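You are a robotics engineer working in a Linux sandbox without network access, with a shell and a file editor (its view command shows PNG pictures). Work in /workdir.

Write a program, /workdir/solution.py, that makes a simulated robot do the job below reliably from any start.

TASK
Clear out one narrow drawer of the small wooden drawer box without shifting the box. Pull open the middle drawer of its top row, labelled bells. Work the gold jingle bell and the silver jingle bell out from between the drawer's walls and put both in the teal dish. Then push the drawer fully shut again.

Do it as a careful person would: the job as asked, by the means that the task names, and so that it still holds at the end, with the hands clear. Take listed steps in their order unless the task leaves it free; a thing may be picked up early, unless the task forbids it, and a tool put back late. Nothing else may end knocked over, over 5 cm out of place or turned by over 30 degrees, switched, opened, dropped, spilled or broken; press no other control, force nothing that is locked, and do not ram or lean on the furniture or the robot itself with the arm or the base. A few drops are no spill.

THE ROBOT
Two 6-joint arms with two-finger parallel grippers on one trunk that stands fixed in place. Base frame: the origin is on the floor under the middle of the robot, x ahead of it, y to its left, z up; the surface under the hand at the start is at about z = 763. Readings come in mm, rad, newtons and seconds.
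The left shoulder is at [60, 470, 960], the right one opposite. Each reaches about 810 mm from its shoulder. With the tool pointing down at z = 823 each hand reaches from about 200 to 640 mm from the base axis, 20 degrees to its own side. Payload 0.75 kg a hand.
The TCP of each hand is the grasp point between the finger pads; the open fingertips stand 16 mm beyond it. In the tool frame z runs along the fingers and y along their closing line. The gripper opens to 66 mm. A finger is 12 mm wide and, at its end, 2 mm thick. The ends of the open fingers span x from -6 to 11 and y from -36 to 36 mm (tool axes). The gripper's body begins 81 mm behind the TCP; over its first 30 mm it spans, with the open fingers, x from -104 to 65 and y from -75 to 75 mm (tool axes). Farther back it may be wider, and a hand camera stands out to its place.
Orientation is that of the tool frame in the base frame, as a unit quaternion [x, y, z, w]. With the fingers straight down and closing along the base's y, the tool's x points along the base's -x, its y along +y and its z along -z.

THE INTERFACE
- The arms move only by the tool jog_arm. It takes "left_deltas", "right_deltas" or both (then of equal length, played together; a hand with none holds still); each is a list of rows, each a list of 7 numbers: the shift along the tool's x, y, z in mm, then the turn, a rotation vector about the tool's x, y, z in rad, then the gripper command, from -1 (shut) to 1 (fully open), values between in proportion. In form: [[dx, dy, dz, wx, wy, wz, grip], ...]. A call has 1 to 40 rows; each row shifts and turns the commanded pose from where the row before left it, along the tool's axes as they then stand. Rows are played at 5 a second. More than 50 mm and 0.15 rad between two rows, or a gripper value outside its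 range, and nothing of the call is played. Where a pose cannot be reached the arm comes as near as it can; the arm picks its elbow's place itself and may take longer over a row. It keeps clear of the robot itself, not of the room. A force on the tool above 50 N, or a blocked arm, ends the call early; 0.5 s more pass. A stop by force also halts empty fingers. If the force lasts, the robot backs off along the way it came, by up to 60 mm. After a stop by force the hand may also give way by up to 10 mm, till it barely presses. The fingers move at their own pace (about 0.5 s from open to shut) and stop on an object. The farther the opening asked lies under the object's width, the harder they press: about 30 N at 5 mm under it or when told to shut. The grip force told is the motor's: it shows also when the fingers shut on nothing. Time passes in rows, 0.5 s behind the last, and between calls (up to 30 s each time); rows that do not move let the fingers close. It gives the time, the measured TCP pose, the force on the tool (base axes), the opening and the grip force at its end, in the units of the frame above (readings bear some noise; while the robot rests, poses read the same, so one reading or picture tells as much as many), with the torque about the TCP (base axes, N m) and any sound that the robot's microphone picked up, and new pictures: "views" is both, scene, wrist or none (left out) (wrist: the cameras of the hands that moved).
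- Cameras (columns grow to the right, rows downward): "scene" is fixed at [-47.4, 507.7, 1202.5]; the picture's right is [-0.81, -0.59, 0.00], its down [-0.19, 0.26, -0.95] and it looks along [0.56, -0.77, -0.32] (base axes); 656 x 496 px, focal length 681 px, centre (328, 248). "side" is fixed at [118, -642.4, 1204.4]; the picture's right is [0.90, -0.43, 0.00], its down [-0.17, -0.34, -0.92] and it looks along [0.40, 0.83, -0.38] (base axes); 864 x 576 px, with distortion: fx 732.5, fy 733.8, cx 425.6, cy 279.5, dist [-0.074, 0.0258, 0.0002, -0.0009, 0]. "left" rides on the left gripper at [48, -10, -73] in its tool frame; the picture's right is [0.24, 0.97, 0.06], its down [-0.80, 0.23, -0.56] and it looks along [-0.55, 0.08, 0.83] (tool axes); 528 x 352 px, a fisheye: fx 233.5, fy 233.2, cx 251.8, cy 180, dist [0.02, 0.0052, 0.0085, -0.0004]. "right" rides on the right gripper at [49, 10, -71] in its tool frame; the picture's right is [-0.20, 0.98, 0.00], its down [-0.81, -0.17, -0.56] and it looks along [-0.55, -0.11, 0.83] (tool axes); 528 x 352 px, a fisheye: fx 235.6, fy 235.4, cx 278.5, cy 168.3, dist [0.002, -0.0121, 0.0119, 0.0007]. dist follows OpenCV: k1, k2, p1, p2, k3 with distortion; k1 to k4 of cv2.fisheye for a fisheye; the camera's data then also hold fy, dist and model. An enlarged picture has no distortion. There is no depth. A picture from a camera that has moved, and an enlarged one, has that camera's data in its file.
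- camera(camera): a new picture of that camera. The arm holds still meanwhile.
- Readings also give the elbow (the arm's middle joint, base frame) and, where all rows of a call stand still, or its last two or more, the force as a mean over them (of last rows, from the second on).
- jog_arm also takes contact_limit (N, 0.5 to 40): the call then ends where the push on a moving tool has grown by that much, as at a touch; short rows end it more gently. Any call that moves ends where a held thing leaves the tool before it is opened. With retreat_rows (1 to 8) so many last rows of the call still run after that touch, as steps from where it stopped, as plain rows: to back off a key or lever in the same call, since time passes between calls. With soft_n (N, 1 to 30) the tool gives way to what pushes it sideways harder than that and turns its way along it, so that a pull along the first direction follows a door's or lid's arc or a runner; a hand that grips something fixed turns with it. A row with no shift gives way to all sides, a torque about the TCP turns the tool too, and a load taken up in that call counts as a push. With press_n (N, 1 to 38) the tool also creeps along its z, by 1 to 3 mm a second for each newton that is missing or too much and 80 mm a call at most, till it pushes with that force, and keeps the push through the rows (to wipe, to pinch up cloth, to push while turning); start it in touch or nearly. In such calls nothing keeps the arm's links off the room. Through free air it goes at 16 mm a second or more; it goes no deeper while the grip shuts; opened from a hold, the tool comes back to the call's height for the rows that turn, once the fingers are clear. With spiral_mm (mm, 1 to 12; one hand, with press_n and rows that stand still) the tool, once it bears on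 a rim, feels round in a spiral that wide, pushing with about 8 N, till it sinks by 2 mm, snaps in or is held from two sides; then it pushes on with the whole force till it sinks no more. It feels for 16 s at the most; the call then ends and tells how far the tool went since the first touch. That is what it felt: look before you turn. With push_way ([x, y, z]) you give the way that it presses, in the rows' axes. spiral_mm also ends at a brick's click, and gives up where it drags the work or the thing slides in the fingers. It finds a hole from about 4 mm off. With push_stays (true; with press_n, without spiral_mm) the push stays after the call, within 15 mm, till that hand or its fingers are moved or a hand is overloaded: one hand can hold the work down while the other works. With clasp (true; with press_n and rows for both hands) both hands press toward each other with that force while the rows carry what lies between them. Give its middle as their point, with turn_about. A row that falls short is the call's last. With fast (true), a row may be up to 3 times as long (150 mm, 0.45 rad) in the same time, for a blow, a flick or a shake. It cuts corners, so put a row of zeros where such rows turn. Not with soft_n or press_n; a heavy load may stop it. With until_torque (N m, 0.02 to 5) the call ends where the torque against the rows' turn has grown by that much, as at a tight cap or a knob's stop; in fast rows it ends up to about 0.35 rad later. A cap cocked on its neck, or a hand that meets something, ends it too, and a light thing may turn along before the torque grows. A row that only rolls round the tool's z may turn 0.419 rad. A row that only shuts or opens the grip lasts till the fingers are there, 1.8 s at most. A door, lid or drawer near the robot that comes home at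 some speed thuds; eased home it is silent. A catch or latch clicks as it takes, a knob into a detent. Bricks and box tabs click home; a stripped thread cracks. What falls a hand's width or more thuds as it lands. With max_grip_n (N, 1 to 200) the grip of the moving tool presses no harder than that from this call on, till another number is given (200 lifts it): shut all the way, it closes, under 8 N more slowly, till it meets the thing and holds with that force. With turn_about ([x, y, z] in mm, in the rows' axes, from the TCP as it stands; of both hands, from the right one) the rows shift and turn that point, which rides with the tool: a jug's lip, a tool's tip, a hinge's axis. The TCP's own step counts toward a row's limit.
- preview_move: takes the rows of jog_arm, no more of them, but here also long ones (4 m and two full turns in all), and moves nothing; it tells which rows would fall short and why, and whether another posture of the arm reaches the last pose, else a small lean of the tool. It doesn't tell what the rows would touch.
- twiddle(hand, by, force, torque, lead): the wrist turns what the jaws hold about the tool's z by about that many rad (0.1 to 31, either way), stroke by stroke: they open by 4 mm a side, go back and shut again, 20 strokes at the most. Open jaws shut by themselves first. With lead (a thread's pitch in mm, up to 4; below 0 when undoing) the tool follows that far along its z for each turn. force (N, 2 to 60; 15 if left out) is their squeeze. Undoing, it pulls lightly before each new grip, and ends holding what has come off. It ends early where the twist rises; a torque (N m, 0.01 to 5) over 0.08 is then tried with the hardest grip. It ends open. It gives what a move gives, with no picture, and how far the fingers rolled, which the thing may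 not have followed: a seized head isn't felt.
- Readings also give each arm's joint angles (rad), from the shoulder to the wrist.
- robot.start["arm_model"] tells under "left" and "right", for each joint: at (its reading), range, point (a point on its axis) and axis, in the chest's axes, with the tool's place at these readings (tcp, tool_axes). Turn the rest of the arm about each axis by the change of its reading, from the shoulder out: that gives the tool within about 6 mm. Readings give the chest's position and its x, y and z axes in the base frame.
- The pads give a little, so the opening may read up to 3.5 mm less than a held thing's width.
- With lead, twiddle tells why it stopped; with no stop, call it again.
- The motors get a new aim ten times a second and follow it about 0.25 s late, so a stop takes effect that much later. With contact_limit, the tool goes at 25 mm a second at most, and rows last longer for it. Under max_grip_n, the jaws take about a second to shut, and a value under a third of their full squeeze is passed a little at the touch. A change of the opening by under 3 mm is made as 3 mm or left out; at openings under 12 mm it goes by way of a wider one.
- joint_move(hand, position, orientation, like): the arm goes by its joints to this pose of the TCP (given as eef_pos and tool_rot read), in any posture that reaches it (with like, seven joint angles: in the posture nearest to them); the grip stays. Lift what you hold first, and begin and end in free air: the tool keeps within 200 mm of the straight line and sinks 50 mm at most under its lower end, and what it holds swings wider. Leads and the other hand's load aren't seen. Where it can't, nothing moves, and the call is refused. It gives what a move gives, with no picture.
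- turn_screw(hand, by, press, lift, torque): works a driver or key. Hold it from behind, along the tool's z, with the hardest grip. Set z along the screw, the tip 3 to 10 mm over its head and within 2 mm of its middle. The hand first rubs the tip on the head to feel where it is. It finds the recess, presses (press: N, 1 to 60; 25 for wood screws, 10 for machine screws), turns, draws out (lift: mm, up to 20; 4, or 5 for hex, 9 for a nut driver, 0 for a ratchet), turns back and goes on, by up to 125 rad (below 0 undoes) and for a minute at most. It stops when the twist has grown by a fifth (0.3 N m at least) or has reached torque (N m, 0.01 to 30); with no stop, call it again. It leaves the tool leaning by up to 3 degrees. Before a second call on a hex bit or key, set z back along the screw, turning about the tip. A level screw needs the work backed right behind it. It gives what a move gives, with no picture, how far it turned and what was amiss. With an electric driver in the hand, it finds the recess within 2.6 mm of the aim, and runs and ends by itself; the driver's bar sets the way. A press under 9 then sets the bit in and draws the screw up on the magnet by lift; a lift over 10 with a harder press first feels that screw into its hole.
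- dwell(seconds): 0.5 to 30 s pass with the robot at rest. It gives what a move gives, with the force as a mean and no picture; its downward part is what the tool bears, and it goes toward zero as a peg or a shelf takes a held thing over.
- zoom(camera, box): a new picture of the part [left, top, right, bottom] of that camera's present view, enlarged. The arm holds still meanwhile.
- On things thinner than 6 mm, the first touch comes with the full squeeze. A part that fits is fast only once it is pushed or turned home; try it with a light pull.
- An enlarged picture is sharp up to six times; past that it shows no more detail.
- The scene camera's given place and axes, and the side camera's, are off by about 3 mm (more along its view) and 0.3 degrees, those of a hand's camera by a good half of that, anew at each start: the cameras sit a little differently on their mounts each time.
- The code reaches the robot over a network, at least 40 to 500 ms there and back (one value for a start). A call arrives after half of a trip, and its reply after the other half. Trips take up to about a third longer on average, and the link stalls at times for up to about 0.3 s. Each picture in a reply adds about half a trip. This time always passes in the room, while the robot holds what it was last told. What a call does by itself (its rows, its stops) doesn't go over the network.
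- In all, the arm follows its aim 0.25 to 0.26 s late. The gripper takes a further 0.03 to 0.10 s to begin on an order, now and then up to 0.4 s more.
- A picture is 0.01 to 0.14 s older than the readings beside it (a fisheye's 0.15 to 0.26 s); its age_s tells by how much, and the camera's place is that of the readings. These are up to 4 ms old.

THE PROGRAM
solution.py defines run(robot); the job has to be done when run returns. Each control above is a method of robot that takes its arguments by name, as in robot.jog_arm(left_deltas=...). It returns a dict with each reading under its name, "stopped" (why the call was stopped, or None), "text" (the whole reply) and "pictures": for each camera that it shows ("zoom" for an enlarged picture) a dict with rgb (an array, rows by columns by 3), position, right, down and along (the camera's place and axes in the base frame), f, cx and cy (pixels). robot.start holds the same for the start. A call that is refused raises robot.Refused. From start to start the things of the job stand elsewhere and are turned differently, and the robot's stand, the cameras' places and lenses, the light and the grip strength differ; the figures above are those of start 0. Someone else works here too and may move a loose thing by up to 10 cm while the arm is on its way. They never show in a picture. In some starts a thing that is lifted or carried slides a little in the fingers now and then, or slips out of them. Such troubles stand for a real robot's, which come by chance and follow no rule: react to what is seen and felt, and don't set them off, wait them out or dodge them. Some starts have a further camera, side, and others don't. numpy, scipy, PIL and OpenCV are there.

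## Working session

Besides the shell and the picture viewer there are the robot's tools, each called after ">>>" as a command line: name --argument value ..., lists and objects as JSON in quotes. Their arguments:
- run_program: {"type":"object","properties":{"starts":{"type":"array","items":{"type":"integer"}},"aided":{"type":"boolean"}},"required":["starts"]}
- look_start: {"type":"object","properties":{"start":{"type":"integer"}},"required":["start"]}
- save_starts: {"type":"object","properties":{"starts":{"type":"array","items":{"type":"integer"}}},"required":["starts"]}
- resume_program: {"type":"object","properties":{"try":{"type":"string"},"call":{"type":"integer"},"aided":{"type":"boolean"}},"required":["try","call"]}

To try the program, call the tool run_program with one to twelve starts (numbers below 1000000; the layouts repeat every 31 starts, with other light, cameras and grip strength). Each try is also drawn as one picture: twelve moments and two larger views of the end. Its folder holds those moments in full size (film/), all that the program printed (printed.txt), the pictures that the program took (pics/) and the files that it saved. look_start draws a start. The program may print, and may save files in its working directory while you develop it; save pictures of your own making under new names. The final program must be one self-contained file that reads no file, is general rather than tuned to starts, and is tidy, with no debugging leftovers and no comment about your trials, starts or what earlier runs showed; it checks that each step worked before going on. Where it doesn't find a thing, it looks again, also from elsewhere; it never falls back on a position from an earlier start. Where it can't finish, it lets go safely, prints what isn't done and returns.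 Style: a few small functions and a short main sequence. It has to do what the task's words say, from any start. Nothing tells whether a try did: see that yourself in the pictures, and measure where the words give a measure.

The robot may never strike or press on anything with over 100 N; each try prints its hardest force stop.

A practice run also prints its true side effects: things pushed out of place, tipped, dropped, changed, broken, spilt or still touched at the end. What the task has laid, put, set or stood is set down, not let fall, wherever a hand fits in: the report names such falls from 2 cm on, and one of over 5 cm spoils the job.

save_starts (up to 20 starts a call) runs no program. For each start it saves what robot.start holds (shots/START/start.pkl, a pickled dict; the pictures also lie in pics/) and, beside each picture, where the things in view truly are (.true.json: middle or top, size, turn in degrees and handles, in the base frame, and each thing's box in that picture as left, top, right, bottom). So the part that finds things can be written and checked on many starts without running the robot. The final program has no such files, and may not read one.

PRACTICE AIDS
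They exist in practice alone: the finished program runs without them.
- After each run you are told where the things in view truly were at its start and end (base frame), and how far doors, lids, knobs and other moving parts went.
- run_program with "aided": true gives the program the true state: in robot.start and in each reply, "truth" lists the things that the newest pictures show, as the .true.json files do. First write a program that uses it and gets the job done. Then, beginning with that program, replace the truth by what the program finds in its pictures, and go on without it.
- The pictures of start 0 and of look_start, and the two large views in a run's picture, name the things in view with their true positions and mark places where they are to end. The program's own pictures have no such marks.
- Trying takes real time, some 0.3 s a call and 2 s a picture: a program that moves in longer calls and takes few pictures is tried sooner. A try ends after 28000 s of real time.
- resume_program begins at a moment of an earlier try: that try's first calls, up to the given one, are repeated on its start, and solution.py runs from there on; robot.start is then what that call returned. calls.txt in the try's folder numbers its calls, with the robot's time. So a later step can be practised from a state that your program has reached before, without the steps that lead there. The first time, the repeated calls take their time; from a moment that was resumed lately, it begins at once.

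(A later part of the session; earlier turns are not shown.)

View /workdir/v/m.png

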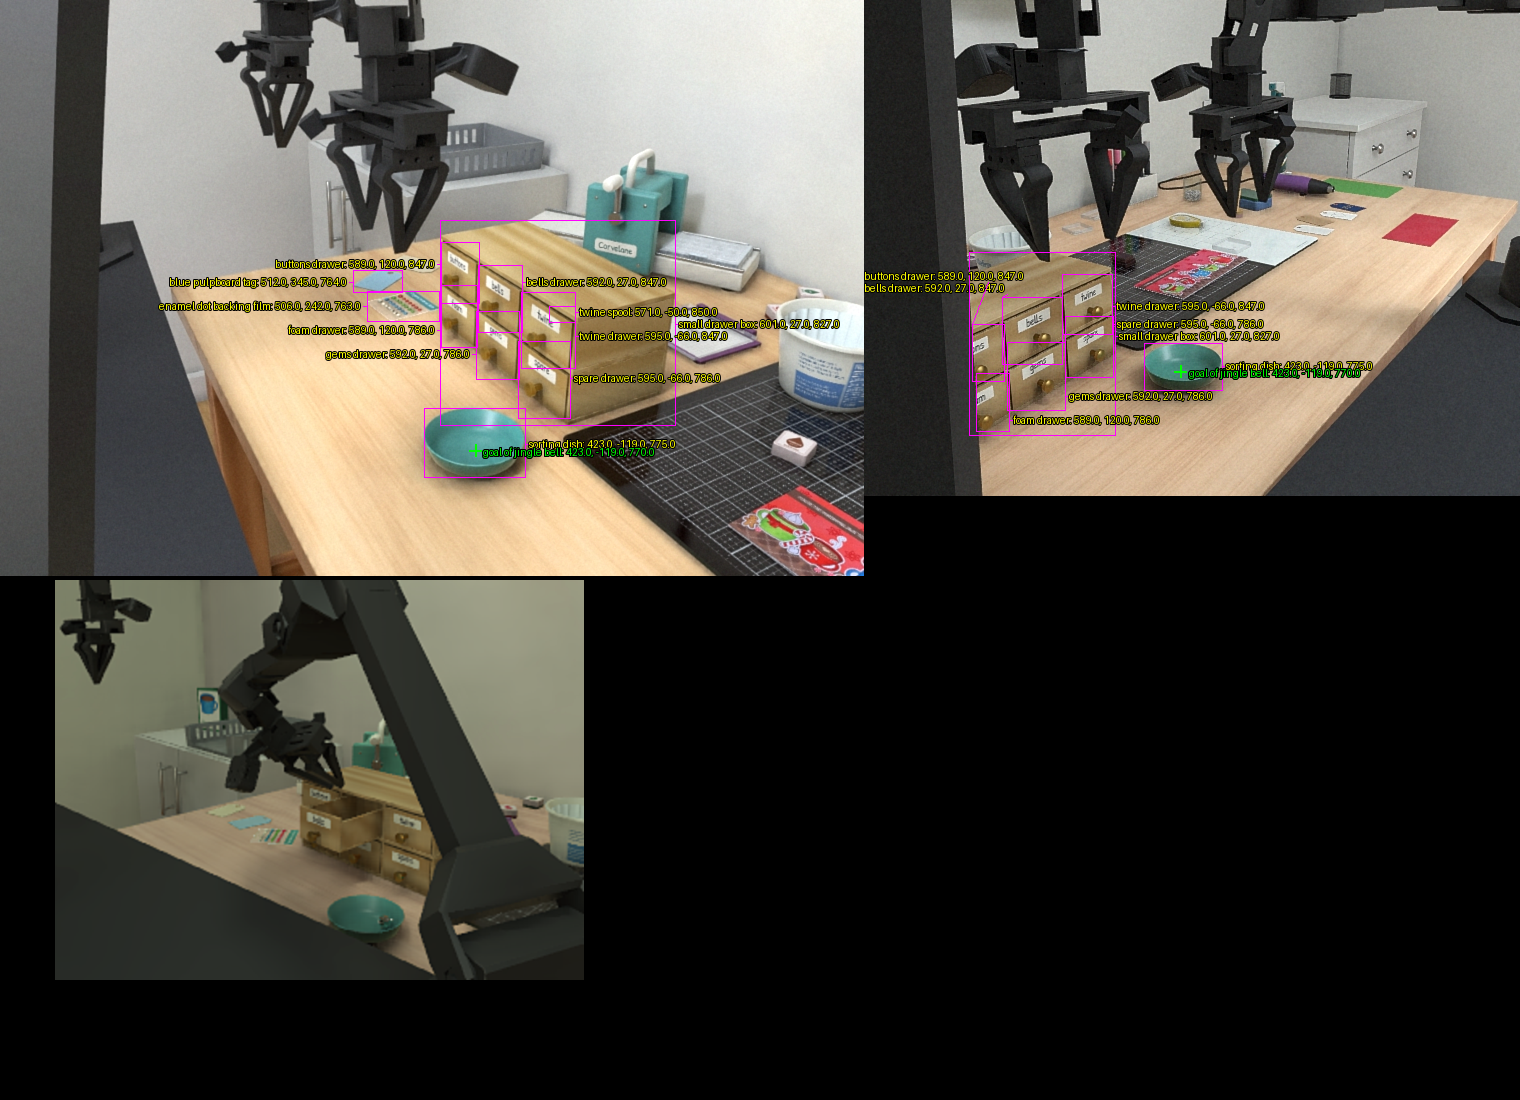

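```bash
cd /workdir && ls && wc -l src/*.py && cat src/e_plan.py
```

```text
an.sh
build.sh
cat.py
dev
dk.sh
dl.sh
e1.py
ed.py
final.sh
lg.sh
lib.py
mont.py
mz.py
pics
runs
shots
solution.py
src
start0
summ.py
t1.py
t10.py
t11.py
t12.py
t13.py
t14.py
t15.py
t16.py
t17.py
t18.py
t19.py
t2.py
t20.py
t21.py
t22.py
t23.py
t24.py
t25.py
t26.py
t27.py
t28.py
t29.py
t3.py
t30.py
t31.py
t32.py
t33.py
t34.py
t35.py
t36.py
t37.py
t38.py
t4.py
t40.py
t41.py
t42.py
t43.py
t44.py
t45.py
t46.py
t47.py
t48.py
t5.py
t50.py
t51.py
t52.py
t53.py
t54.py
t55.py
t56.py
t57.py
t58.py
t59.py
t6.py
t60.py
t61.py
t62.py
t63.py
t64.py
t65.py
t66.py
t67.py
t7.py
t8.py
t9.py
v
  149 src/a_geom.py
  117 src/b_box.py
   59 src/c_things.py
  311 src/d_arm.py
  109 src/e_plan.py
  158 src/f_drawer.py
  224 src/g_bells.py
   37 src/h_main.py
 1164 total
# ---------------------------------------------------------------- finding room for the hand

Scene = namedtuple("Scene", "slide dish bells")
Plan = namedtuple("Plan", "merit hand tool hover point bell gap scene")


def hand_outline():
    """Points on the shut fingers' edges and round the path of the gripper's body, camera and bracket.

    Also gives how each point shifts for each mm that the fingers open.
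    """
    finger = np.array([[x, y, FINGERTIP[2] - back] for back in range(0, 72, 3)
                       for x in (-1.5 - 0.38 * back, 8.2 + 0.2 * back) for y in (0, min(0.6 + 0.44 * back, 27))])
    body = np.vstack([grid(np.r_[-35:35:5j], np.r_[-85:85:11j], [-65]),
                      grid(np.r_[-35:35:5j], [-85, 85], np.r_[-80:-140:5j]),
                      grid([45, 68], np.r_[-30:30:5j], np.r_[-60:-135:6j]),
                      grid([-110, -90, -70, -50, 35], np.r_[-40:40:5j], [-95, -175]),
                      grid([-110], np.r_[-40:40:5j], np.r_[-115:-155:3j])])
    opening = np.repeat([[0, 0.5, 0], [0, -0.5, 0], [0, 0, 0]], [len(finger), len(finger), len(body)], axis=0)
    return np.vstack([finger, finger * [1, -1, 1], body]), opening


def clearance(points, scene):
    """How far points lie outside the box, the knobs, the open drawer, the dish's wall and the bells."""
    x, y, z = np.moveaxis(points, -1, 0)
    side, front, dish = DRAWER_HALF_WIDTH, -scene.slide, scene.dish
    blocks = [(-0.5, 136, -143, 143, FRONT_TOP + 1, BOX_TOP),
              (-0.5, 136, side, 143, -200, BOX_TOP),
              (front + DRAWER_DEPTH, 136, -143, 143, -200, BOX_TOP),
              (-21, 0, 84, 103, -10, 10),
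              (-21, 0, 84, 103, -69, -52),
              (front - 21, front, -14, 14, -200, 10),
              (front - 10, front + FRONT_THICKNESS, -side, side + 4, -200, FRONT_TOP),
              (front, 0, side, side + 14, -20, WALL_TOP),
              (front, 136, -side, side, -200, FLOOR_Z - 12)]
    spaces = []
    for near, far, inner, outer, low, top in blocks:
        over = np.maximum(low - z, z - top - 1)
        spaces.append(np.max([near - x, x - far, inner - abs(y), abs(y) - outer, np.minimum(over, 5 * over)], axis=0))
    beyond, above = np.hypot(x - dish[0], y - dish[1]) - dish[3], z - dish[2]
    spaces.append(np.max([above - 3, beyond - 3, 0.8 * (0.7 * above - beyond - 2)], axis=0))
    return np.min(spaces + [norm(points - bell[:3], axis=-1) - bell[3] for bell in scene.bells], axis=0)


def arm_discomfort(wrists, axes):
    """A penalty for wrist places (from the shoulder) and tool axes that are near or past the arm's limits."""
    stretch, elbow_axis = norm(wrists, axis=1), unit(np.cross([0, 0, 1], wrists))
    droop = np.arccos(np.minimum(stretch / ARM_LENGTH, 1))[:, None]
    forearm = np.cos(droop) * unit(wrists) + np.sin(droop) * np.cross(elbow_axis, unit(wrists))
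    wrist_axis = np.cross(forearm, axes[..., 2])
    excess = [0.05 * (stretch - ARM_LENGTH + 20), stretch - ARM_LENGTH + 7,
              100 * (0.35 - np.sum(wrist_axis * elbow_axis, axis=1)),
              100 * (-0.4 - np.sum(forearm * axes[..., 2], axis=1)),
              300 * (-0.94 - np.sum(unit(wrist_axis) * axes[..., 1], axis=1))]
    return np.maximum(excess, 0).sum(0)


def plan_reach(hand, bell, scene, held=None, spread=0):
    """The best way to have the fingers round a bell (x, y, z, radius); with a radius of 0 they are shut.

    That is to take it there or, if it is held by an earlier plan, to set it down about spread mm from there.
    """
    heading, shoulder = hand.heading(bell[:3]), hand.shoulder()
    lowest = bell[2] - BELL_WAIST + (3 if spread else 0.5)
    outline, opening = hand_outline()
    upright, hold = [0, 0, -1], FINGERTIP + [[-3.5, 0, -6.5], [3.5, 0, 2]]
    if held is not None:
        load = held.point + bell[3] * unit(grid([-1, 0, 1], [-1, 0, 1], [-0.5, 0.5]))
        outline, opening = np.vstack([outline, load]), np.vstack([opening, 0 * load])
        upright, hold = held.tool[2, :3], np.array([held.point] * 2)

    def poses(choices):
        """The choices are pitch, lean, roll, the point of hold (3), a shift aside (3) and the spare opening."""
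        axes, point, aside = attitude(*choices[:3], heading), choices[3:6].T, choices[6:9].T
        place = bell[:3] + aside - np.einsum("nij,nj->ni", axes, point)
        way_out = np.array([0, 0, 1]) if spread else axes[..., 2] / axes[:, 2, 2:]
        gap = (2 * bell[3] + choices[9]) * (bell[3] > 0)
        return axes, point, aside, gap, place, place + way_out * (TRAVEL_Z - bell[2])

    def cost(choices):
        axes, point, aside, gap, place, hover = poses(choices)
        points = (outline + gap[:, None, None] * opening) @ axes.transpose(0, 2, 1) + place[:, None]
        across, _, short = (point - FINGERTIP).T
        shallow = short + bell[3] * abs(axes[:, 2, 1])
        poor_hold = 0.15 * across**2 + 0.06 * (shallow + 6.5) ** 2 + 3 * np.maximum(shallow - 2, 0)
        room = clearance(points, scene).min(1)
        return (np.logaddexp(0, (4 - room) / 1.5) * 1.5 + np.minimum(room, 0) ** 2 * 0.25
                + np.maximum(lowest - points[..., 2].min(1), 0) * 2
                + norm(axes[:, 2] - upright, axis=1) * 2
                + (poor_hold + 0.02 * (11 - choices[9]) ** 2) * (held is None)
                + abs(norm(aside[:, :2], axis=1) - spread) * 0.15 + aside[:, 2] * 0.4
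                + sum(arm_discomfort(at - HAND_LENGTH * axes[..., 2] - shoulder, axes) for at in (place, hover)))

    def best_plan(roll):
        asides = spread * np.array([[-1.2, 1.2], [-1.2, 1.2], [0, 0.4]])
        bounds = [(-35, 55), (-45, 45), (roll, roll + 90), *hold.T, *asides, (5.5, 11)]
        best = differential_evolution(cost, bounds, strategy="randtobest1bin", popsize=14, maxiter=100, seed=0,
                                      polish=False, vectorized=True, updating="deferred")
        axes, point, _, gap, place, hover = (part[0] for part in poses(best.x[:, None]))
        tool, hover = pose(axes, place), pose(axes, hover)
        merit = -best.fun if hand.reaches(tool) and hand.reaches(hover) else -99
        notes.append((merit, '  plan %s %s merit %.1f %s room %.1f' % (hand.side, bell, merit, best.x, clearance(apply(tool, outline + gap * opening), scene).min())))  #DEV
        if roll == 90: print(max(notes)[1])  #DEV
        return Plan(merit, hand, tool, hover, point, bell, gap, scene)

    notes = []  #DEV
    return max(map(best_plan, (-180, -90, 0, 90)), key=lambda plan: plan.merit)
```

```bash
cd /workdir && cat t66.py && cat t67.py && cat lib.py && cat build.sh final.sh
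```

```text
from lib import *
O,P=hand_outline()
def show(run,idx):
    log=load(run); 
    for i in idx:
        k=log[i][1]; T=k['tool']; gap=log[i][2][('right' if 'right_deltas' in k else 'left')+'_finger_gap']; sl=truth(log[i][2])['bells drawer']['now']
        sc=Scene(sl,np.array([-133,-133,-59,46]),[]); pts=apply(T,O+gap*P); c=clearance(pts,sc)
        print(run,i,'slide',sl,'gap',gap,'tcp',T[:3,3],'x',T[:3,0].round(2).tolist(),'y',T[:3,1].round(2).tolist(),'z',T[:3,2].round(2).tolist(),'err',(T-k['goal'])[:3,3])
        shown=[]
        for j in np.argsort(c)[:60]:
            if c[j]<c.min()+5 and all(norm(pts[j]-q)>22 for q in shown): shown.append(pts[j]); print('      ',(O+gap*P)[j],pts[j],'%.1f'%c[j])
        for name,line in dict(front=[[-sl,y,35] for y in (-44,-22,0,22,44)],knob=[[-sl-20,0,8]],left=[[x,41,30] for x in (-90,-70,-50,-30,-10)],right=[[x,-41,30] for x in (-90,-70,-50,-30,-10)],top=[[-.5,y,43] for y in (-80,-60,-40,-20,0,20,40,60,80)]).items():
            print('   ',name,*apply(inv(T),line).round().astype(int))
if __name__=='__main__': show(sys.argv[1],map(int,sys.argv[2:]))
from lib import *
for run in '027_start4002 027_start4003 028_start4003 028_start4011 029_start4019 034_start6210'.split():
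    log=load(run); B=inv(true_box(log[0][2])); last=-9
    for i,(n,k,r) in enumerate(log):
        if n=='jog_arm' and 'goal' in k and 'bells drawer' in truth(r):
            T=k['tool']; g=k['goal'][:3,3]
            if -8<g[0]<30 and abs(g[1])<40 and g[2]<11.5:
                d=truth(r)['bells drawer']; c=apply(B,d['centre']); fx=c[0]-59
                line=[[fx,c[1]+y,35] for y in (-44,-22,0,22,44)]
                print(run[4:],i,'R' if 'right_deltas' in k else 'L','err',(T-k['goal'])[:3,3],'sl',d['now'],*apply(inv(T),line).round().astype(int))
import glob,pickle,numpy as np
src=''.join(open(f).read() for f in sorted(glob.glob('/workdir/src/*.py')))
exec(src)
np.set_printoptions(suppress=True,precision=1,linewidth=250)
def truth(r): return {x['name']:x for x in r.get('truth',[])}
def true_box(r):
    t=truth(r); a=t['bells drawer']['axis']
    R=Rotation.from_euler('z',np.arctan2(-a[1],-a[0])).as_matrix()
    return pose(R,np.array(t['bells drawer']['handles'][0])+R@[15+t['bells drawer']['now'],0,0])
def load(n): return pickle.load(open(f'/workdir/runs/{n}/log.pkl','rb'))
import json,time,sys,io,contextlib
def layout(s):
    d=pickle.load(open(f'/workdir/shots/{s}/start.pkl','rb')); th={}
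    for f in glob.glob(f'/workdir/shots/{s}/pics/*.true.json'):
        for t in json.load(open(f))['things']: th[t['name']]=t
    d['truth']=list(th.values()); return d,true_box(d),th
class Rb: pass
def hands_of(s):
    d,B,th=layout(s); r=Rb(); r.start=d; H=[]
    for side in ('left','right'):
        h=Hand(r,side); h.fit=Calibration(h.chain,h.fit.told_mount,B); H.append(h)
    return H,np.r_[apply(inv(B),th['sorting dish']['centre'])[:2],-59,46]
def quiet(f,*a,**k):
    with contextlib.redirect_stdout(io.StringIO()): return f(*a,**k)
def sub(f,a,b):
    f=glob.glob('/workdir/src/%s*'%f)[0]; s=open(f).read(); assert s.count(a)>=1,(f,a); open(f,'w').write(s.replace(a,b))
#!/bin/bash
cd /workdir; cat src/*.py dev/wrap.py dev/$1.py > solution.py
#!/bin/bash
cd /workdir; cat src/*.py | grep -v '#DEV$' > solution.py; python -c "import ast;ast.parse(open('solution.py').read())"; wc -l solution.py
```

```bash
cd /workdir && cat src/a_geom.py src/d_arm.py
```

```text
"""Open the drawer labelled bells, put both jingle bells into the teal dish, shut the drawer.

Each hand first looks at the six drawer labels from several sides and so learns where the box
stands and by how much its own joint readings and camera place are off. One hand then steadies the
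box while the other works the knob. Each bell is taken by the hand that has most room for it.

Places are in mm in the box frame unless said otherwise: the origin is where the knob meets the
front of the shut drawer, x points into the box, y to the left and z up.
"""
import itertools
from collections import namedtuple
from contextlib import contextmanager

import cv2
import numpy as np
from numpy.linalg import inv, norm
from scipy.ndimage import map_coordinates, maximum_filter
from scipy.optimize import differential_evolution, least_squares
from scipy.signal import fftconvolve
from scipy.spatial.transform import Rotation

LABEL = np.array([50.3, 14.5])
PITCH = np.array([93.33, 61.0])
LABELS = np.array([[0, column * PITCH[0], 22 - row * PITCH[1]] for row in (0, 1) for column in (1, 0, -1)])
BELLS_LABEL = 1
TABLE_Z, BOX_TOP, TRAVEL_Z = -85.0, 43.0, 64.0
KNOB_HEIGHT = 763 - TABLE_Z
KNOB = np.array([-15.0, 0, 0])
FULL_SLIDE, AJAR_SLIDE = 95.0, 20.0
DRAWER_HALF_WIDTH, DRAWER_DEPTH, FRONT_THICKNESS = 40.4, 128.0, 4.0
FLOOR_Z, WALL_TOP, FRONT_TOP = -14.0, 30.0, 35.0
BELL_WAIST = 7.0
DISH_FLOOR, DISH_HEIGHT = 4.5, 26.0

STEADYING_PUSH, HARDEST_PUSH, STIFF_DRAG, TIPPING_MOMENT = 9.0, 13.5, 3.0, 380.0
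LEAST_MERIT, CRAMPED_MERIT, PASSING_MERIT = -18.0, -10.0, -5.0
FULL_GAP = 66.0
FINGERTIP = np.array([3.2, 0, 16])
ARM_LENGTH, HAND_LENGTH = 605.8, 200.0
HAND_GIVE = 3.0  # mm for each newton
JOINT_STIFFNESS = np.array([70e3, 155e3, 160e3, 20e3, 40e3, 20e3])
# How far (rad) each joint's command has to lead against friction and weight when it goes down or up,
# with the wrist 500 mm out from the shoulder, and what each further mm adds.
JOINT_LEAD = np.array([[-2.5, -43, -15, -2, -4, -3.5], [2, -2, -0.5, 2, 4, 1]]) / 1e3
LEAD_PER_MM = np.array([[0, -92, 18, 0, 0, 0], [0, -27, -4, 0, 0, 0]]) / 1e6


class Unfinished(Exception):
    """A step of the job could not be done."""


# ---------------------------------------------------------------- geometry

def unit(v):
    return v / norm(v, axis=-1, keepdims=True)


def apart(one, other):
    """The distance between two places as seen from above."""
    return np.hypot(one[0] - other[0], one[1] - other[1])


def grid(*axes):
    return np.stack(np.meshgrid(*axes, indexing="ij"), axis=-1).reshape(-1, len(axes))


def pose(rotation, position):
    matrix = np.eye(4)
    matrix[:3, :3], matrix[:3, 3] = rotation, position
    return matrix


def apply(frame, points):
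    return np.asarray(points, float) @ frame[:3, :3].T + frame[:3, 3]


def shifted(frame, by):
    return pose(frame[:3, :3], frame[:3, 3] + by)


def backed(tool, mm):
    return shifted(tool, -mm * tool[:3, 2])


def holding(axes, point, place):
    """The tool pose with these axes that has a point of the tool at a place."""
    return pose(axes, place - axes @ point)


def nudge(step):
    """The pose that a shift and a rotation vector stand for."""
    return pose(Rotation.from_rotvec(step[3:6]).as_matrix(), step[:3])


def between(first, second):
    """The shift and rotation vector that lead from one pose to another, in the first one's axes."""
    change = inv(first) @ second
    return np.r_[change[:3, 3], Rotation.from_matrix(change[:3, :3]).as_rotvec()]


def stages(first, second, count):
    change = between(first, second)
    return [first @ nudge(change * (i + 1) / count) for i in range(count)]


def turn(axes, *degrees):
    return Rotation.from_euler(axes, np.transpose(degrees), degrees=True).as_matrix()


def attitude(pitch=0, lean=0, roll=0, heading=0):
    """Tool axes: fingers down, then swung toward the heading by pitch, to its left by lean, and rolled."""
    return turn("XYZ", 0, 0, heading) @ turn("XYZ", lean, 180 - pitch, roll)


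class View:
    """A picture with its lens model. Points are in the camera's frame."""

    def __init__(self, picture):
        self.rgb = picture["rgb"].astype(np.float32)
        self.focal = np.array([picture["f"], picture.get("fy", picture["f"])])
        self.centre = np.array([picture["cx"], picture["cy"]]) - 0.5
        axes = np.array([picture["right"], picture["down"], picture["along"]]).T
        self.told = pose(Rotation.from_matrix(axes).as_matrix(), picture["position"])
        k = picture.get("dist")
        if picture.get("model") == "fisheye":
            self.angles = a = np.linspace(0, 1.6, 1500)
            radii = a * (1 + k[0] * a**2 + k[1] * a**4 + k[2] * a**6 + k[3] * a**8)
        else:
            self.angles = np.linspace(0, 1.5, 1500)
            r = np.tan(self.angles)
            radii = r if k is None else r * (1 + k[0] * r**2 + k[1] * r**4 + k[4] * r**6)
        self.radii = np.maximum.accumulate(radii)

    def pixels(self, points):
        off_axis = np.hypot(points[..., 0], points[..., 1]) + 1e-9
        radius = np.interp(np.arctan2(off_axis, points[..., 2]), self.angles, self.radii)
        return points[..., :2] * (radius / off_axis)[..., None] * self.focal + self.centre

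    def rays(self, pixels):
        flat = (np.asarray(pixels, float) - self.centre) / self.focal
        radius = norm(flat, axis=-1, keepdims=True) + 1e-9
        angle = np.interp(radius, self.radii, self.angles)
        return np.concatenate([flat * np.sin(angle) / radius, np.cos(angle)], axis=-1)

    def sample(self, points):
        """The colours at a two-dimensional array of points; black outside the picture."""
        return cv2.remap(self.rgb, self.pixels(points).astype(np.float32), None, cv2.INTER_LINEAR)


# ---------------------------------------------------------------- the arm

class Chain:
    """The arm's kinematics in the base frame."""

    def __init__(self, start, side):
        model, chest = start["arm_model"][side], pose(np.array(start["chest axes"]).T, start["chest position"])
        self.moving = np.ptp(model["range"], axis=1) > 0
        self.limits = (np.array(model["range"])[self.moving] + [0.08, -0.08]).T
        self.home = np.array(model["at"])[self.moving]
        self.points = apply(chest, model["point"])[self.moving]
        self.axes = unit(np.array(model["axis"])[self.moving] @ chest[:3, :3].T)
        self.tool = chest @ pose(Rotation.from_matrix(np.array(model["tool_axes"]).T).as_matrix(), model["tcp"])
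        self.shoulder = self.points[1]

    def links(self, joints):
        turns = Rotation.from_rotvec(self.axes * (joints - self.home)[:, None]).as_matrix()
        return list(itertools.accumulate((pose(r, p - r @ p) for r, p in zip(turns, self.points)), np.matmul))

    def forward(self, joints):
        return self.links(joints)[-1] @ self.tool

    def effect(self, joints):
        """The tool's pose, and how each joint shifts and turns it (turns scaled by the hand's length)."""
        links = self.links(joints)
        tool = links[-1] @ self.tool
        axes = np.array([link[:3, :3] @ axis for link, axis in zip(links, self.axes)])
        levers = tool[:3, 3] - [apply(link, point) for link, point in zip(links, self.points)]
        return tool, np.hstack([np.cross(axes, levers), HAND_LENGTH * axes])

    def solve(self, goal, joints):
        """Joint angles for a tool pose, found from the given ones, and the remaining miss."""
        for _ in range(60):
            tool, effect = self.effect(joints)
            twist = Rotation.from_matrix(goal[:3, :3] @ tool[:3, :3].T).as_rotvec()
            miss = np.r_[goal[:3, 3] - tool[:3, 3], HAND_LENGTH * twist]
            if norm(miss) < 0.02:
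                break
            step = np.linalg.solve(effect @ effect.T + 25 * np.eye(6), effect @ miss)
            joints = np.clip(joints + step * min(1, 0.3 / abs(step).max()), *self.limits)
        return joints, norm(miss)

    def stretch(self, tool):
        """The way from the shoulder to the wrist."""
        return apply(tool, [0, 0, -HAND_LENGTH]) - self.shoulder

    def posture(self, goal):
        """Joint angles for a tool pose with the wrist bent downward, or None if it is out of reach."""
        if norm(self.stretch(goal)) < ARM_LENGTH - 2:
            for roll in (0, 2, -2):
                joints, miss = self.solve(goal, np.r_[self.home[:5], roll])
                if miss < 0.1 and joints[4] > 0.25 and abs(joints[3]) < 2:
                    return joints
        return None


class Calibration:
    """A Kalman estimate of the box's place (4 numbers), the joints' zeros (6) and the camera's mount (6)."""

    def __init__(self, chain, told_mount, box):
        self.chain, self.told_mount = chain, told_mount
        self.state = np.r_[box[:3, 3], np.arctan2(box[1, 0], box[0, 0]), np.zeros(12)]
        self.cov = np.diag(np.r_[40, 40, 40, 0.2, 0.025, 0.01, 0.015, [0.05] * 3, 2.5, 2.5, 5, [0.003] * 3] ** 2)

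    def parts(self, state=None):
        state = self.state if state is None else state
        return nudge(np.r_[state[:3], 0, 0, state[3]]), state[4:10], self.told_mount @ nudge(state[10:])

    def camera(self, joints, state=None):
        box, zeros, mount = self.parts(state)
        return inv(box) @ self.chain.forward(joints + zeros) @ mount

    def loosen_box(self, mm):
        self.cov[:4, :4] += np.diag([mm, mm, 0, mm / 150]) ** 2

    def weigh(self, errors):
        """The state and covariance after a measurement, and how surprising it was."""
        spread = np.linalg.cholesky(self.cov)
        fit = least_squares(lambda z: np.r_[z, errors(self.state + spread @ z)], np.zeros(16), method="lm")
        return self.state + spread @ fit.x, spread @ inv(fit.jac.T @ fit.jac) @ spread.T, 2 * fit.cost

    def add_box(self, joints, seen, cov):
        """Take in the box's pose as the camera saw it, unless that contradicts what is known."""
        whiten = inv(np.linalg.cholesky(cov + np.diag([0.4] * 3 + [0.002] * 3) ** 2))
        state, cov, surprise = self.weigh(lambda s: whiten @ between(inv(seen), self.camera(joints, s)))
        if surprise < 40:
            self.state, self.cov = state, cov
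        self.surprise = surprise  #DEV
        return surprise < 40

    def add_fingertips(self, view):
        def tip(state):
            return view.pixels(apply(inv(self.parts(state)[2]), [12, 0, -2]))

        shift = fingertip_shift(view, self.parts()[2])
        if shift is not None:
            seen = tip(self.state) + shift
            self.state, self.cov, _ = self.weigh(lambda s: (tip(s) - seen) / [0.7, 2.0])


class Hand:
    """One arm with its gripper and camera."""

    def __init__(self, robot, side):
        self.robot, self.side, self.reply = robot, side, robot.start
        self.chain, self.outward = Chain(robot.start, side), 1 if side == "left" else -1
        self.view = View(robot.start["pictures"][side])
        self.fit = Calibration(self.chain, inv(self.told()) @ self.view.told, np.eye(4))
        self.lead, self.strain = JOINT_LEAD.copy(), np.zeros(6)
        self.aim, self.doubt, self.gap = self.resting_aim(), 0.0, FULL_GAP
        self.parked, self.other = False, None

    def reading(self, name):
        return np.array(self.reply[f"{self.side}_{name}"], float)

    def told(self):
        return pose(Rotation.from_quat(self.reading("tool_rot")).as_matrix(), self.reading("eef_pos"))

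    def joints(self):
        return self.chain.solve(self.told(), self.reading("joint angles")[self.chain.moving])[0]

    def resting_aim(self):
        """A guess at the commanded pose, from the arm's weight and the load that its shoulder shows."""
        joints, lead = self.joints(), 0.75 * self.leads(self.told())
        axis = self.chain.effect(joints)[1][1, 3:] / HAND_LENGTH
        lead[1] += np.cross(self.reading("ft_force"), self.chain.stretch(self.told())) @ axis / JOINT_STIFFNESS[1]
        return self.chain.forward(joints + lead)

    def leads(self, tool, way=np.zeros(6)):
        """How far each joint's command has to lead at a pose, when the joints come there by these ways."""
        both = self.lead + LEAD_PER_MM * (norm(self.chain.stretch(tool)[:2]) - 500)
        return np.select([way < 0, way > 0], both, both.mean(0))

    def camera(self):
        return self.fit.camera(self.joints())

    def mount(self):
        return self.fit.parts()[2]

    def tool(self):
        return self.camera() @ inv(self.mount())

    def shoulder(self):
        return apply(inv(self.fit.parts()[0]), self.chain.shoulder)

    def reaches(self, goal):
        return self.chain.posture(self.fit.parts()[0] @ goal) is not None

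    def play(self, aims):
        """Command these poses (base frame, as the motors read them) in turn. False if that was cut short."""
        path = [self.aim]
        for aim in aims:
            change = between(path[-1], aim)
            path += stages(path[-1], aim, int(max(norm(change[:3]) / 48, norm(change[3:]) / 0.145)) + 1)
        for first in range(0, len(path) - 1, 40):
            legs = list(zip(path[first:], path[first + 1:first + 41]))
            rows = [[*between(*leg).tolist(), 2 * self.gap / FULL_GAP - 1] for leg in legs]
            self.reply = self.other.reply = self.robot.jog_arm(**{f"{self.side}_deltas": rows})
            self.aim = legs[-1][1]
            if self.reply["stopped"]:
                print('STOP', self.reply["stopped"][:90])  #DEV
                for hand in (self, self.other):
                    hand.aim, hand.doubt, hand.strain = hand.resting_aim(), 1.0, np.zeros(6)
                return False
            if "out of reach" in self.reply["text"]:
                print('STOP', [line for line in self.reply["text"].split('\n') if "out of reach" in line])  #DEV
                self.doubt = 1.0
                return False
        return True

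    def move(self, goal, step=25.0, push=None):
        """Take the TCP straight to a pose, by step mm a row, leading each joint by its friction.

        In touch with something, push is the force (N) that the tool is to end with.
        """
        box, zeros, _ = self.fit.parts()
        goal, first = box @ goal, self.joints() + zeros
        last, origin = self.chain.posture(goal), self.chain.forward(first)[:3, 3]
        if last is None:
            raise Unfinished(f"the {self.side} hand does not reach far enough")
        force = np.zeros(3) if push is None else box[:3, :3] @ push
        before, self.strain = self.strain, self.chain.effect(last)[1][:, :3] @ force / JOINT_STIFFNESS
        count = 1 + int(max(norm(goal[:3, 3] - origin) / step, abs(last - first).max() / 0.12,
                            abs(self.strain - before).max() / 0.012))
        joints, way, aims = first, np.zeros(6), []
        for share in np.arange(1, count + 1) / count:
            blend = first + share * (last - first)
            target = pose(self.chain.forward(blend)[:3, :3], origin + share * (goal[:3, 3] - origin))
            following = self.chain.solve(target, blend)[0]
            urge = (following - joints) * count + np.clip(self.strain - before, -0.01, 0.01)
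            way = np.where(abs(urge) > 0.0015, np.sign(urge), way)
            joints, lead = following, self.leads(target, way)
            aims.append(self.chain.forward(joints - zeros + lead + before + share * (self.strain - before)))
        arrived, self.parked = self.play(aims + aims[-1:]), False
        reached = self.joints() + zeros
        if arrived and push is None:
            self.learn(first, last, reached, way)
        print('  move', self.side[0], (inv(box) @ goal)[:3, 3], 'err', (self.tool() - inv(box) @ goal)[:3, 3], 'F', self.reading('ft_force'), 'gap', self.reading('finger_gap'), 't', self.reply['t'], '#', len(self.robot.log) - 1)  #DEV
        self.robot.note(goal=inv(box) @ goal, tool=self.tool(), way=way, q=last, lead=lead, reached=reached, first=first, step=step)  #DEV
        return arrived

    def press(self, touch, force):
        """Stay in touch at a pose and change the force (N) with which the tool bears down."""
        box, zeros, _ = self.fit.parts()
        joints = self.chain.solve(box @ touch, self.joints() + zeros)[0]
        tool, effect = self.chain.effect(joints)
        self.strain = effect[:, :3] @ box[:3, :3] @ force / JOINT_STIFFNESS
        way = force[2] * np.array([0, -1, 1, 0, 0, 0])  # shoulder down, elbow outward
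        aim = self.chain.forward(joints - zeros + self.leads(tool, way) + self.strain)
        arrived = self.play(stages(self.aim, aim, 4) + [aim])  #DEV
        print('  move', self.side[0], touch[:3, 3], 'err', (self.tool() - touch)[:3, 3], 'F', self.reading('ft_force'), 'gap', self.reading('finger_gap'), 't', self.reply['t'], '#', len(self.robot.log) - 1)  #DEV
        return arrived  #DEV
        return self.play(stages(self.aim, aim, 4) + [aim])

    def learn(self, first, last, reached, way):
        """Mend the joints' leads by a move's miss and, in free air after a stop, the guess at the commanded pose."""
        moved = way * (reached - first) > 0.005
        self.lead += 0.15 * (1 - self.doubt) * np.clip(last - reached, -0.006, 0.006) * moved * [way < 0, way > 0]
        if moved[1] and self.tool()[2, 3] > BOX_TOP + 10:
            self.aim = self.aim @ nudge(self.doubt * between(self.chain.forward(last), self.chain.forward(reached)))
            self.doubt /= 1 + self.doubt

    def settle(self, goal, step=25.0, within=(1.0, 1.0, 1.5)):
        """Move, then correct until the TCP is as near as asked along each axis. False if it is held up."""
        aim, far_off = goal, 0
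        for gain in (0.3, 0.7, 0.7, 0.7, 0):
            if far_off == 2 or not self.move(aim, step):
                return False
            miss = (self.tool() - goal)[:3, 3]
            excess = norm(np.maximum(abs(miss) - within, 0))
            aim, far_off = shifted(aim, -gain * np.clip(miss, -2, 2)), far_off + 1 if excess > 3 else 0
            if excess == 0 or not self.reaches(aim):
                break
        return not far_off

    def grip(self, gap):
        self.gap = float(gap)
        self.play([self.aim] * 2)
        print('  grip', gap, self.reading('finger_gap'), self.reading('grasp_force'))  #DEV
        return self.reading("finger_gap")

    def picture(self):
        self.view = View(self.robot.camera(camera=self.side)["pictures"][self.side])
        self.robot.note(cam=self.camera(), tool=self.tool(), gap=self.reading('finger_gap'))  #DEV
        return self.view

    def close_up(self, points):
        """An enlarged picture that takes in these points."""
        pixels = self.view.pixels(apply(inv(self.camera()), points))
        size = np.array(self.view.rgb.shape[1::-1])
        low = np.clip(pixels.min(0), 0, size - 40)
        high = np.clip(pixels.max(0), low + 40, size)
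        reply = self.robot.zoom(camera=self.side, box=[int(v) for v in (*low, *high)])
        self.robot.note(cam=self.camera(), tool=self.tool(), gap=self.reading('finger_gap'))  #DEV
        return View(reply["pictures"]["zoom"])

    def sight_box(self):
        """Take a picture and refine the calibration by it. Gives the box's pose in the camera's frame, or None."""
        view, expected = self.picture(), inv(self.camera())
        guesses = [expected]
        found, shown = find_labels(view, [expected[:3, :3]])
        if shown.sum() >= 5:
            guesses.append(found)
        elif found is not None:
            slip = np.round(between(found, expected)[1:3] / PITCH) * PITCH
            guesses.append(found @ pose(np.eye(3), [0, *slip]))
        agreeing, box, cov = max((fit_labels(view, guess) for guess in guesses), key=lambda fit: fit[0])
        before = self.tool()  #DEV
        taken = agreeing >= 40 and self.fit.add_box(self.joints(), box, cov)
        if agreeing >= 70 and not taken:
            self.fit.loosen_box(50)
            taken = self.fit.add_box(self.joints(), box, cov)
        if self.reading("finger_gap") < 0.5:
            self.fit.add_fingertips(view)
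        print('  sight', agreeing, taken, 'chi %.0f' % getattr(self.fit, 'surprise', 0), 'jump', (self.tool() - before)[:3, 3], 'box', self.fit.state[:3], 'zeros', self.fit.state[4:10] * 1000, 'mount', self.fit.state[10:13])  #DEV
        self.robot.note(cam=self.camera(), tool=self.tool(), seen=box, agreeing=agreeing)  #DEV
        return box if taken else None

    def face(self, eye, target, roll=0):
        """Take the camera to eye, with the target showing beside the fingertips. False if out of reach."""
        way = unit(np.subtract(target, eye))
        lean, pitch = np.degrees([np.arcsin(way[1]), np.arctan2(way[0], -way[2])])
        axes = turn("YX", -pitch, lean) @ turn("YZY", 180, roll, 10)
        goal = pose(axes, eye - axes @ self.mount()[:3, 3])
        return self.reaches(goal) and self.take_turn().move(goal, 35)

    def own_side(self, x, y, z):
        """A place whose y counts toward this hand's side."""
        return np.array([x, y * self.outward, z], float)

    def heading(self, place):
        """The direction from the shoulder to a place, in degrees."""
        x, y, _ = place - self.shoulder()
        return np.degrees(np.arctan2(y, x))

    def rise(self):
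        """Back out along the fingers to the height at which the hand travels."""
        tool = self.tool()
        if tool[2, 3] < BOX_TOP:
            self.move(backed(tool, 25), 8)
            self.move(shifted(backed(tool, 25), [0, 0, TRAVEL_Z - tool[2, 3]]), 12)

    def park(self):
        rest = inv(self.fit.parts()[0]) @ pose(attitude(), self.own_side(280, 420, 1050))
        self.parked = self.parked or self.move(rest, 40)

    def take_turn(self):
        self.other.park()
        return self
```

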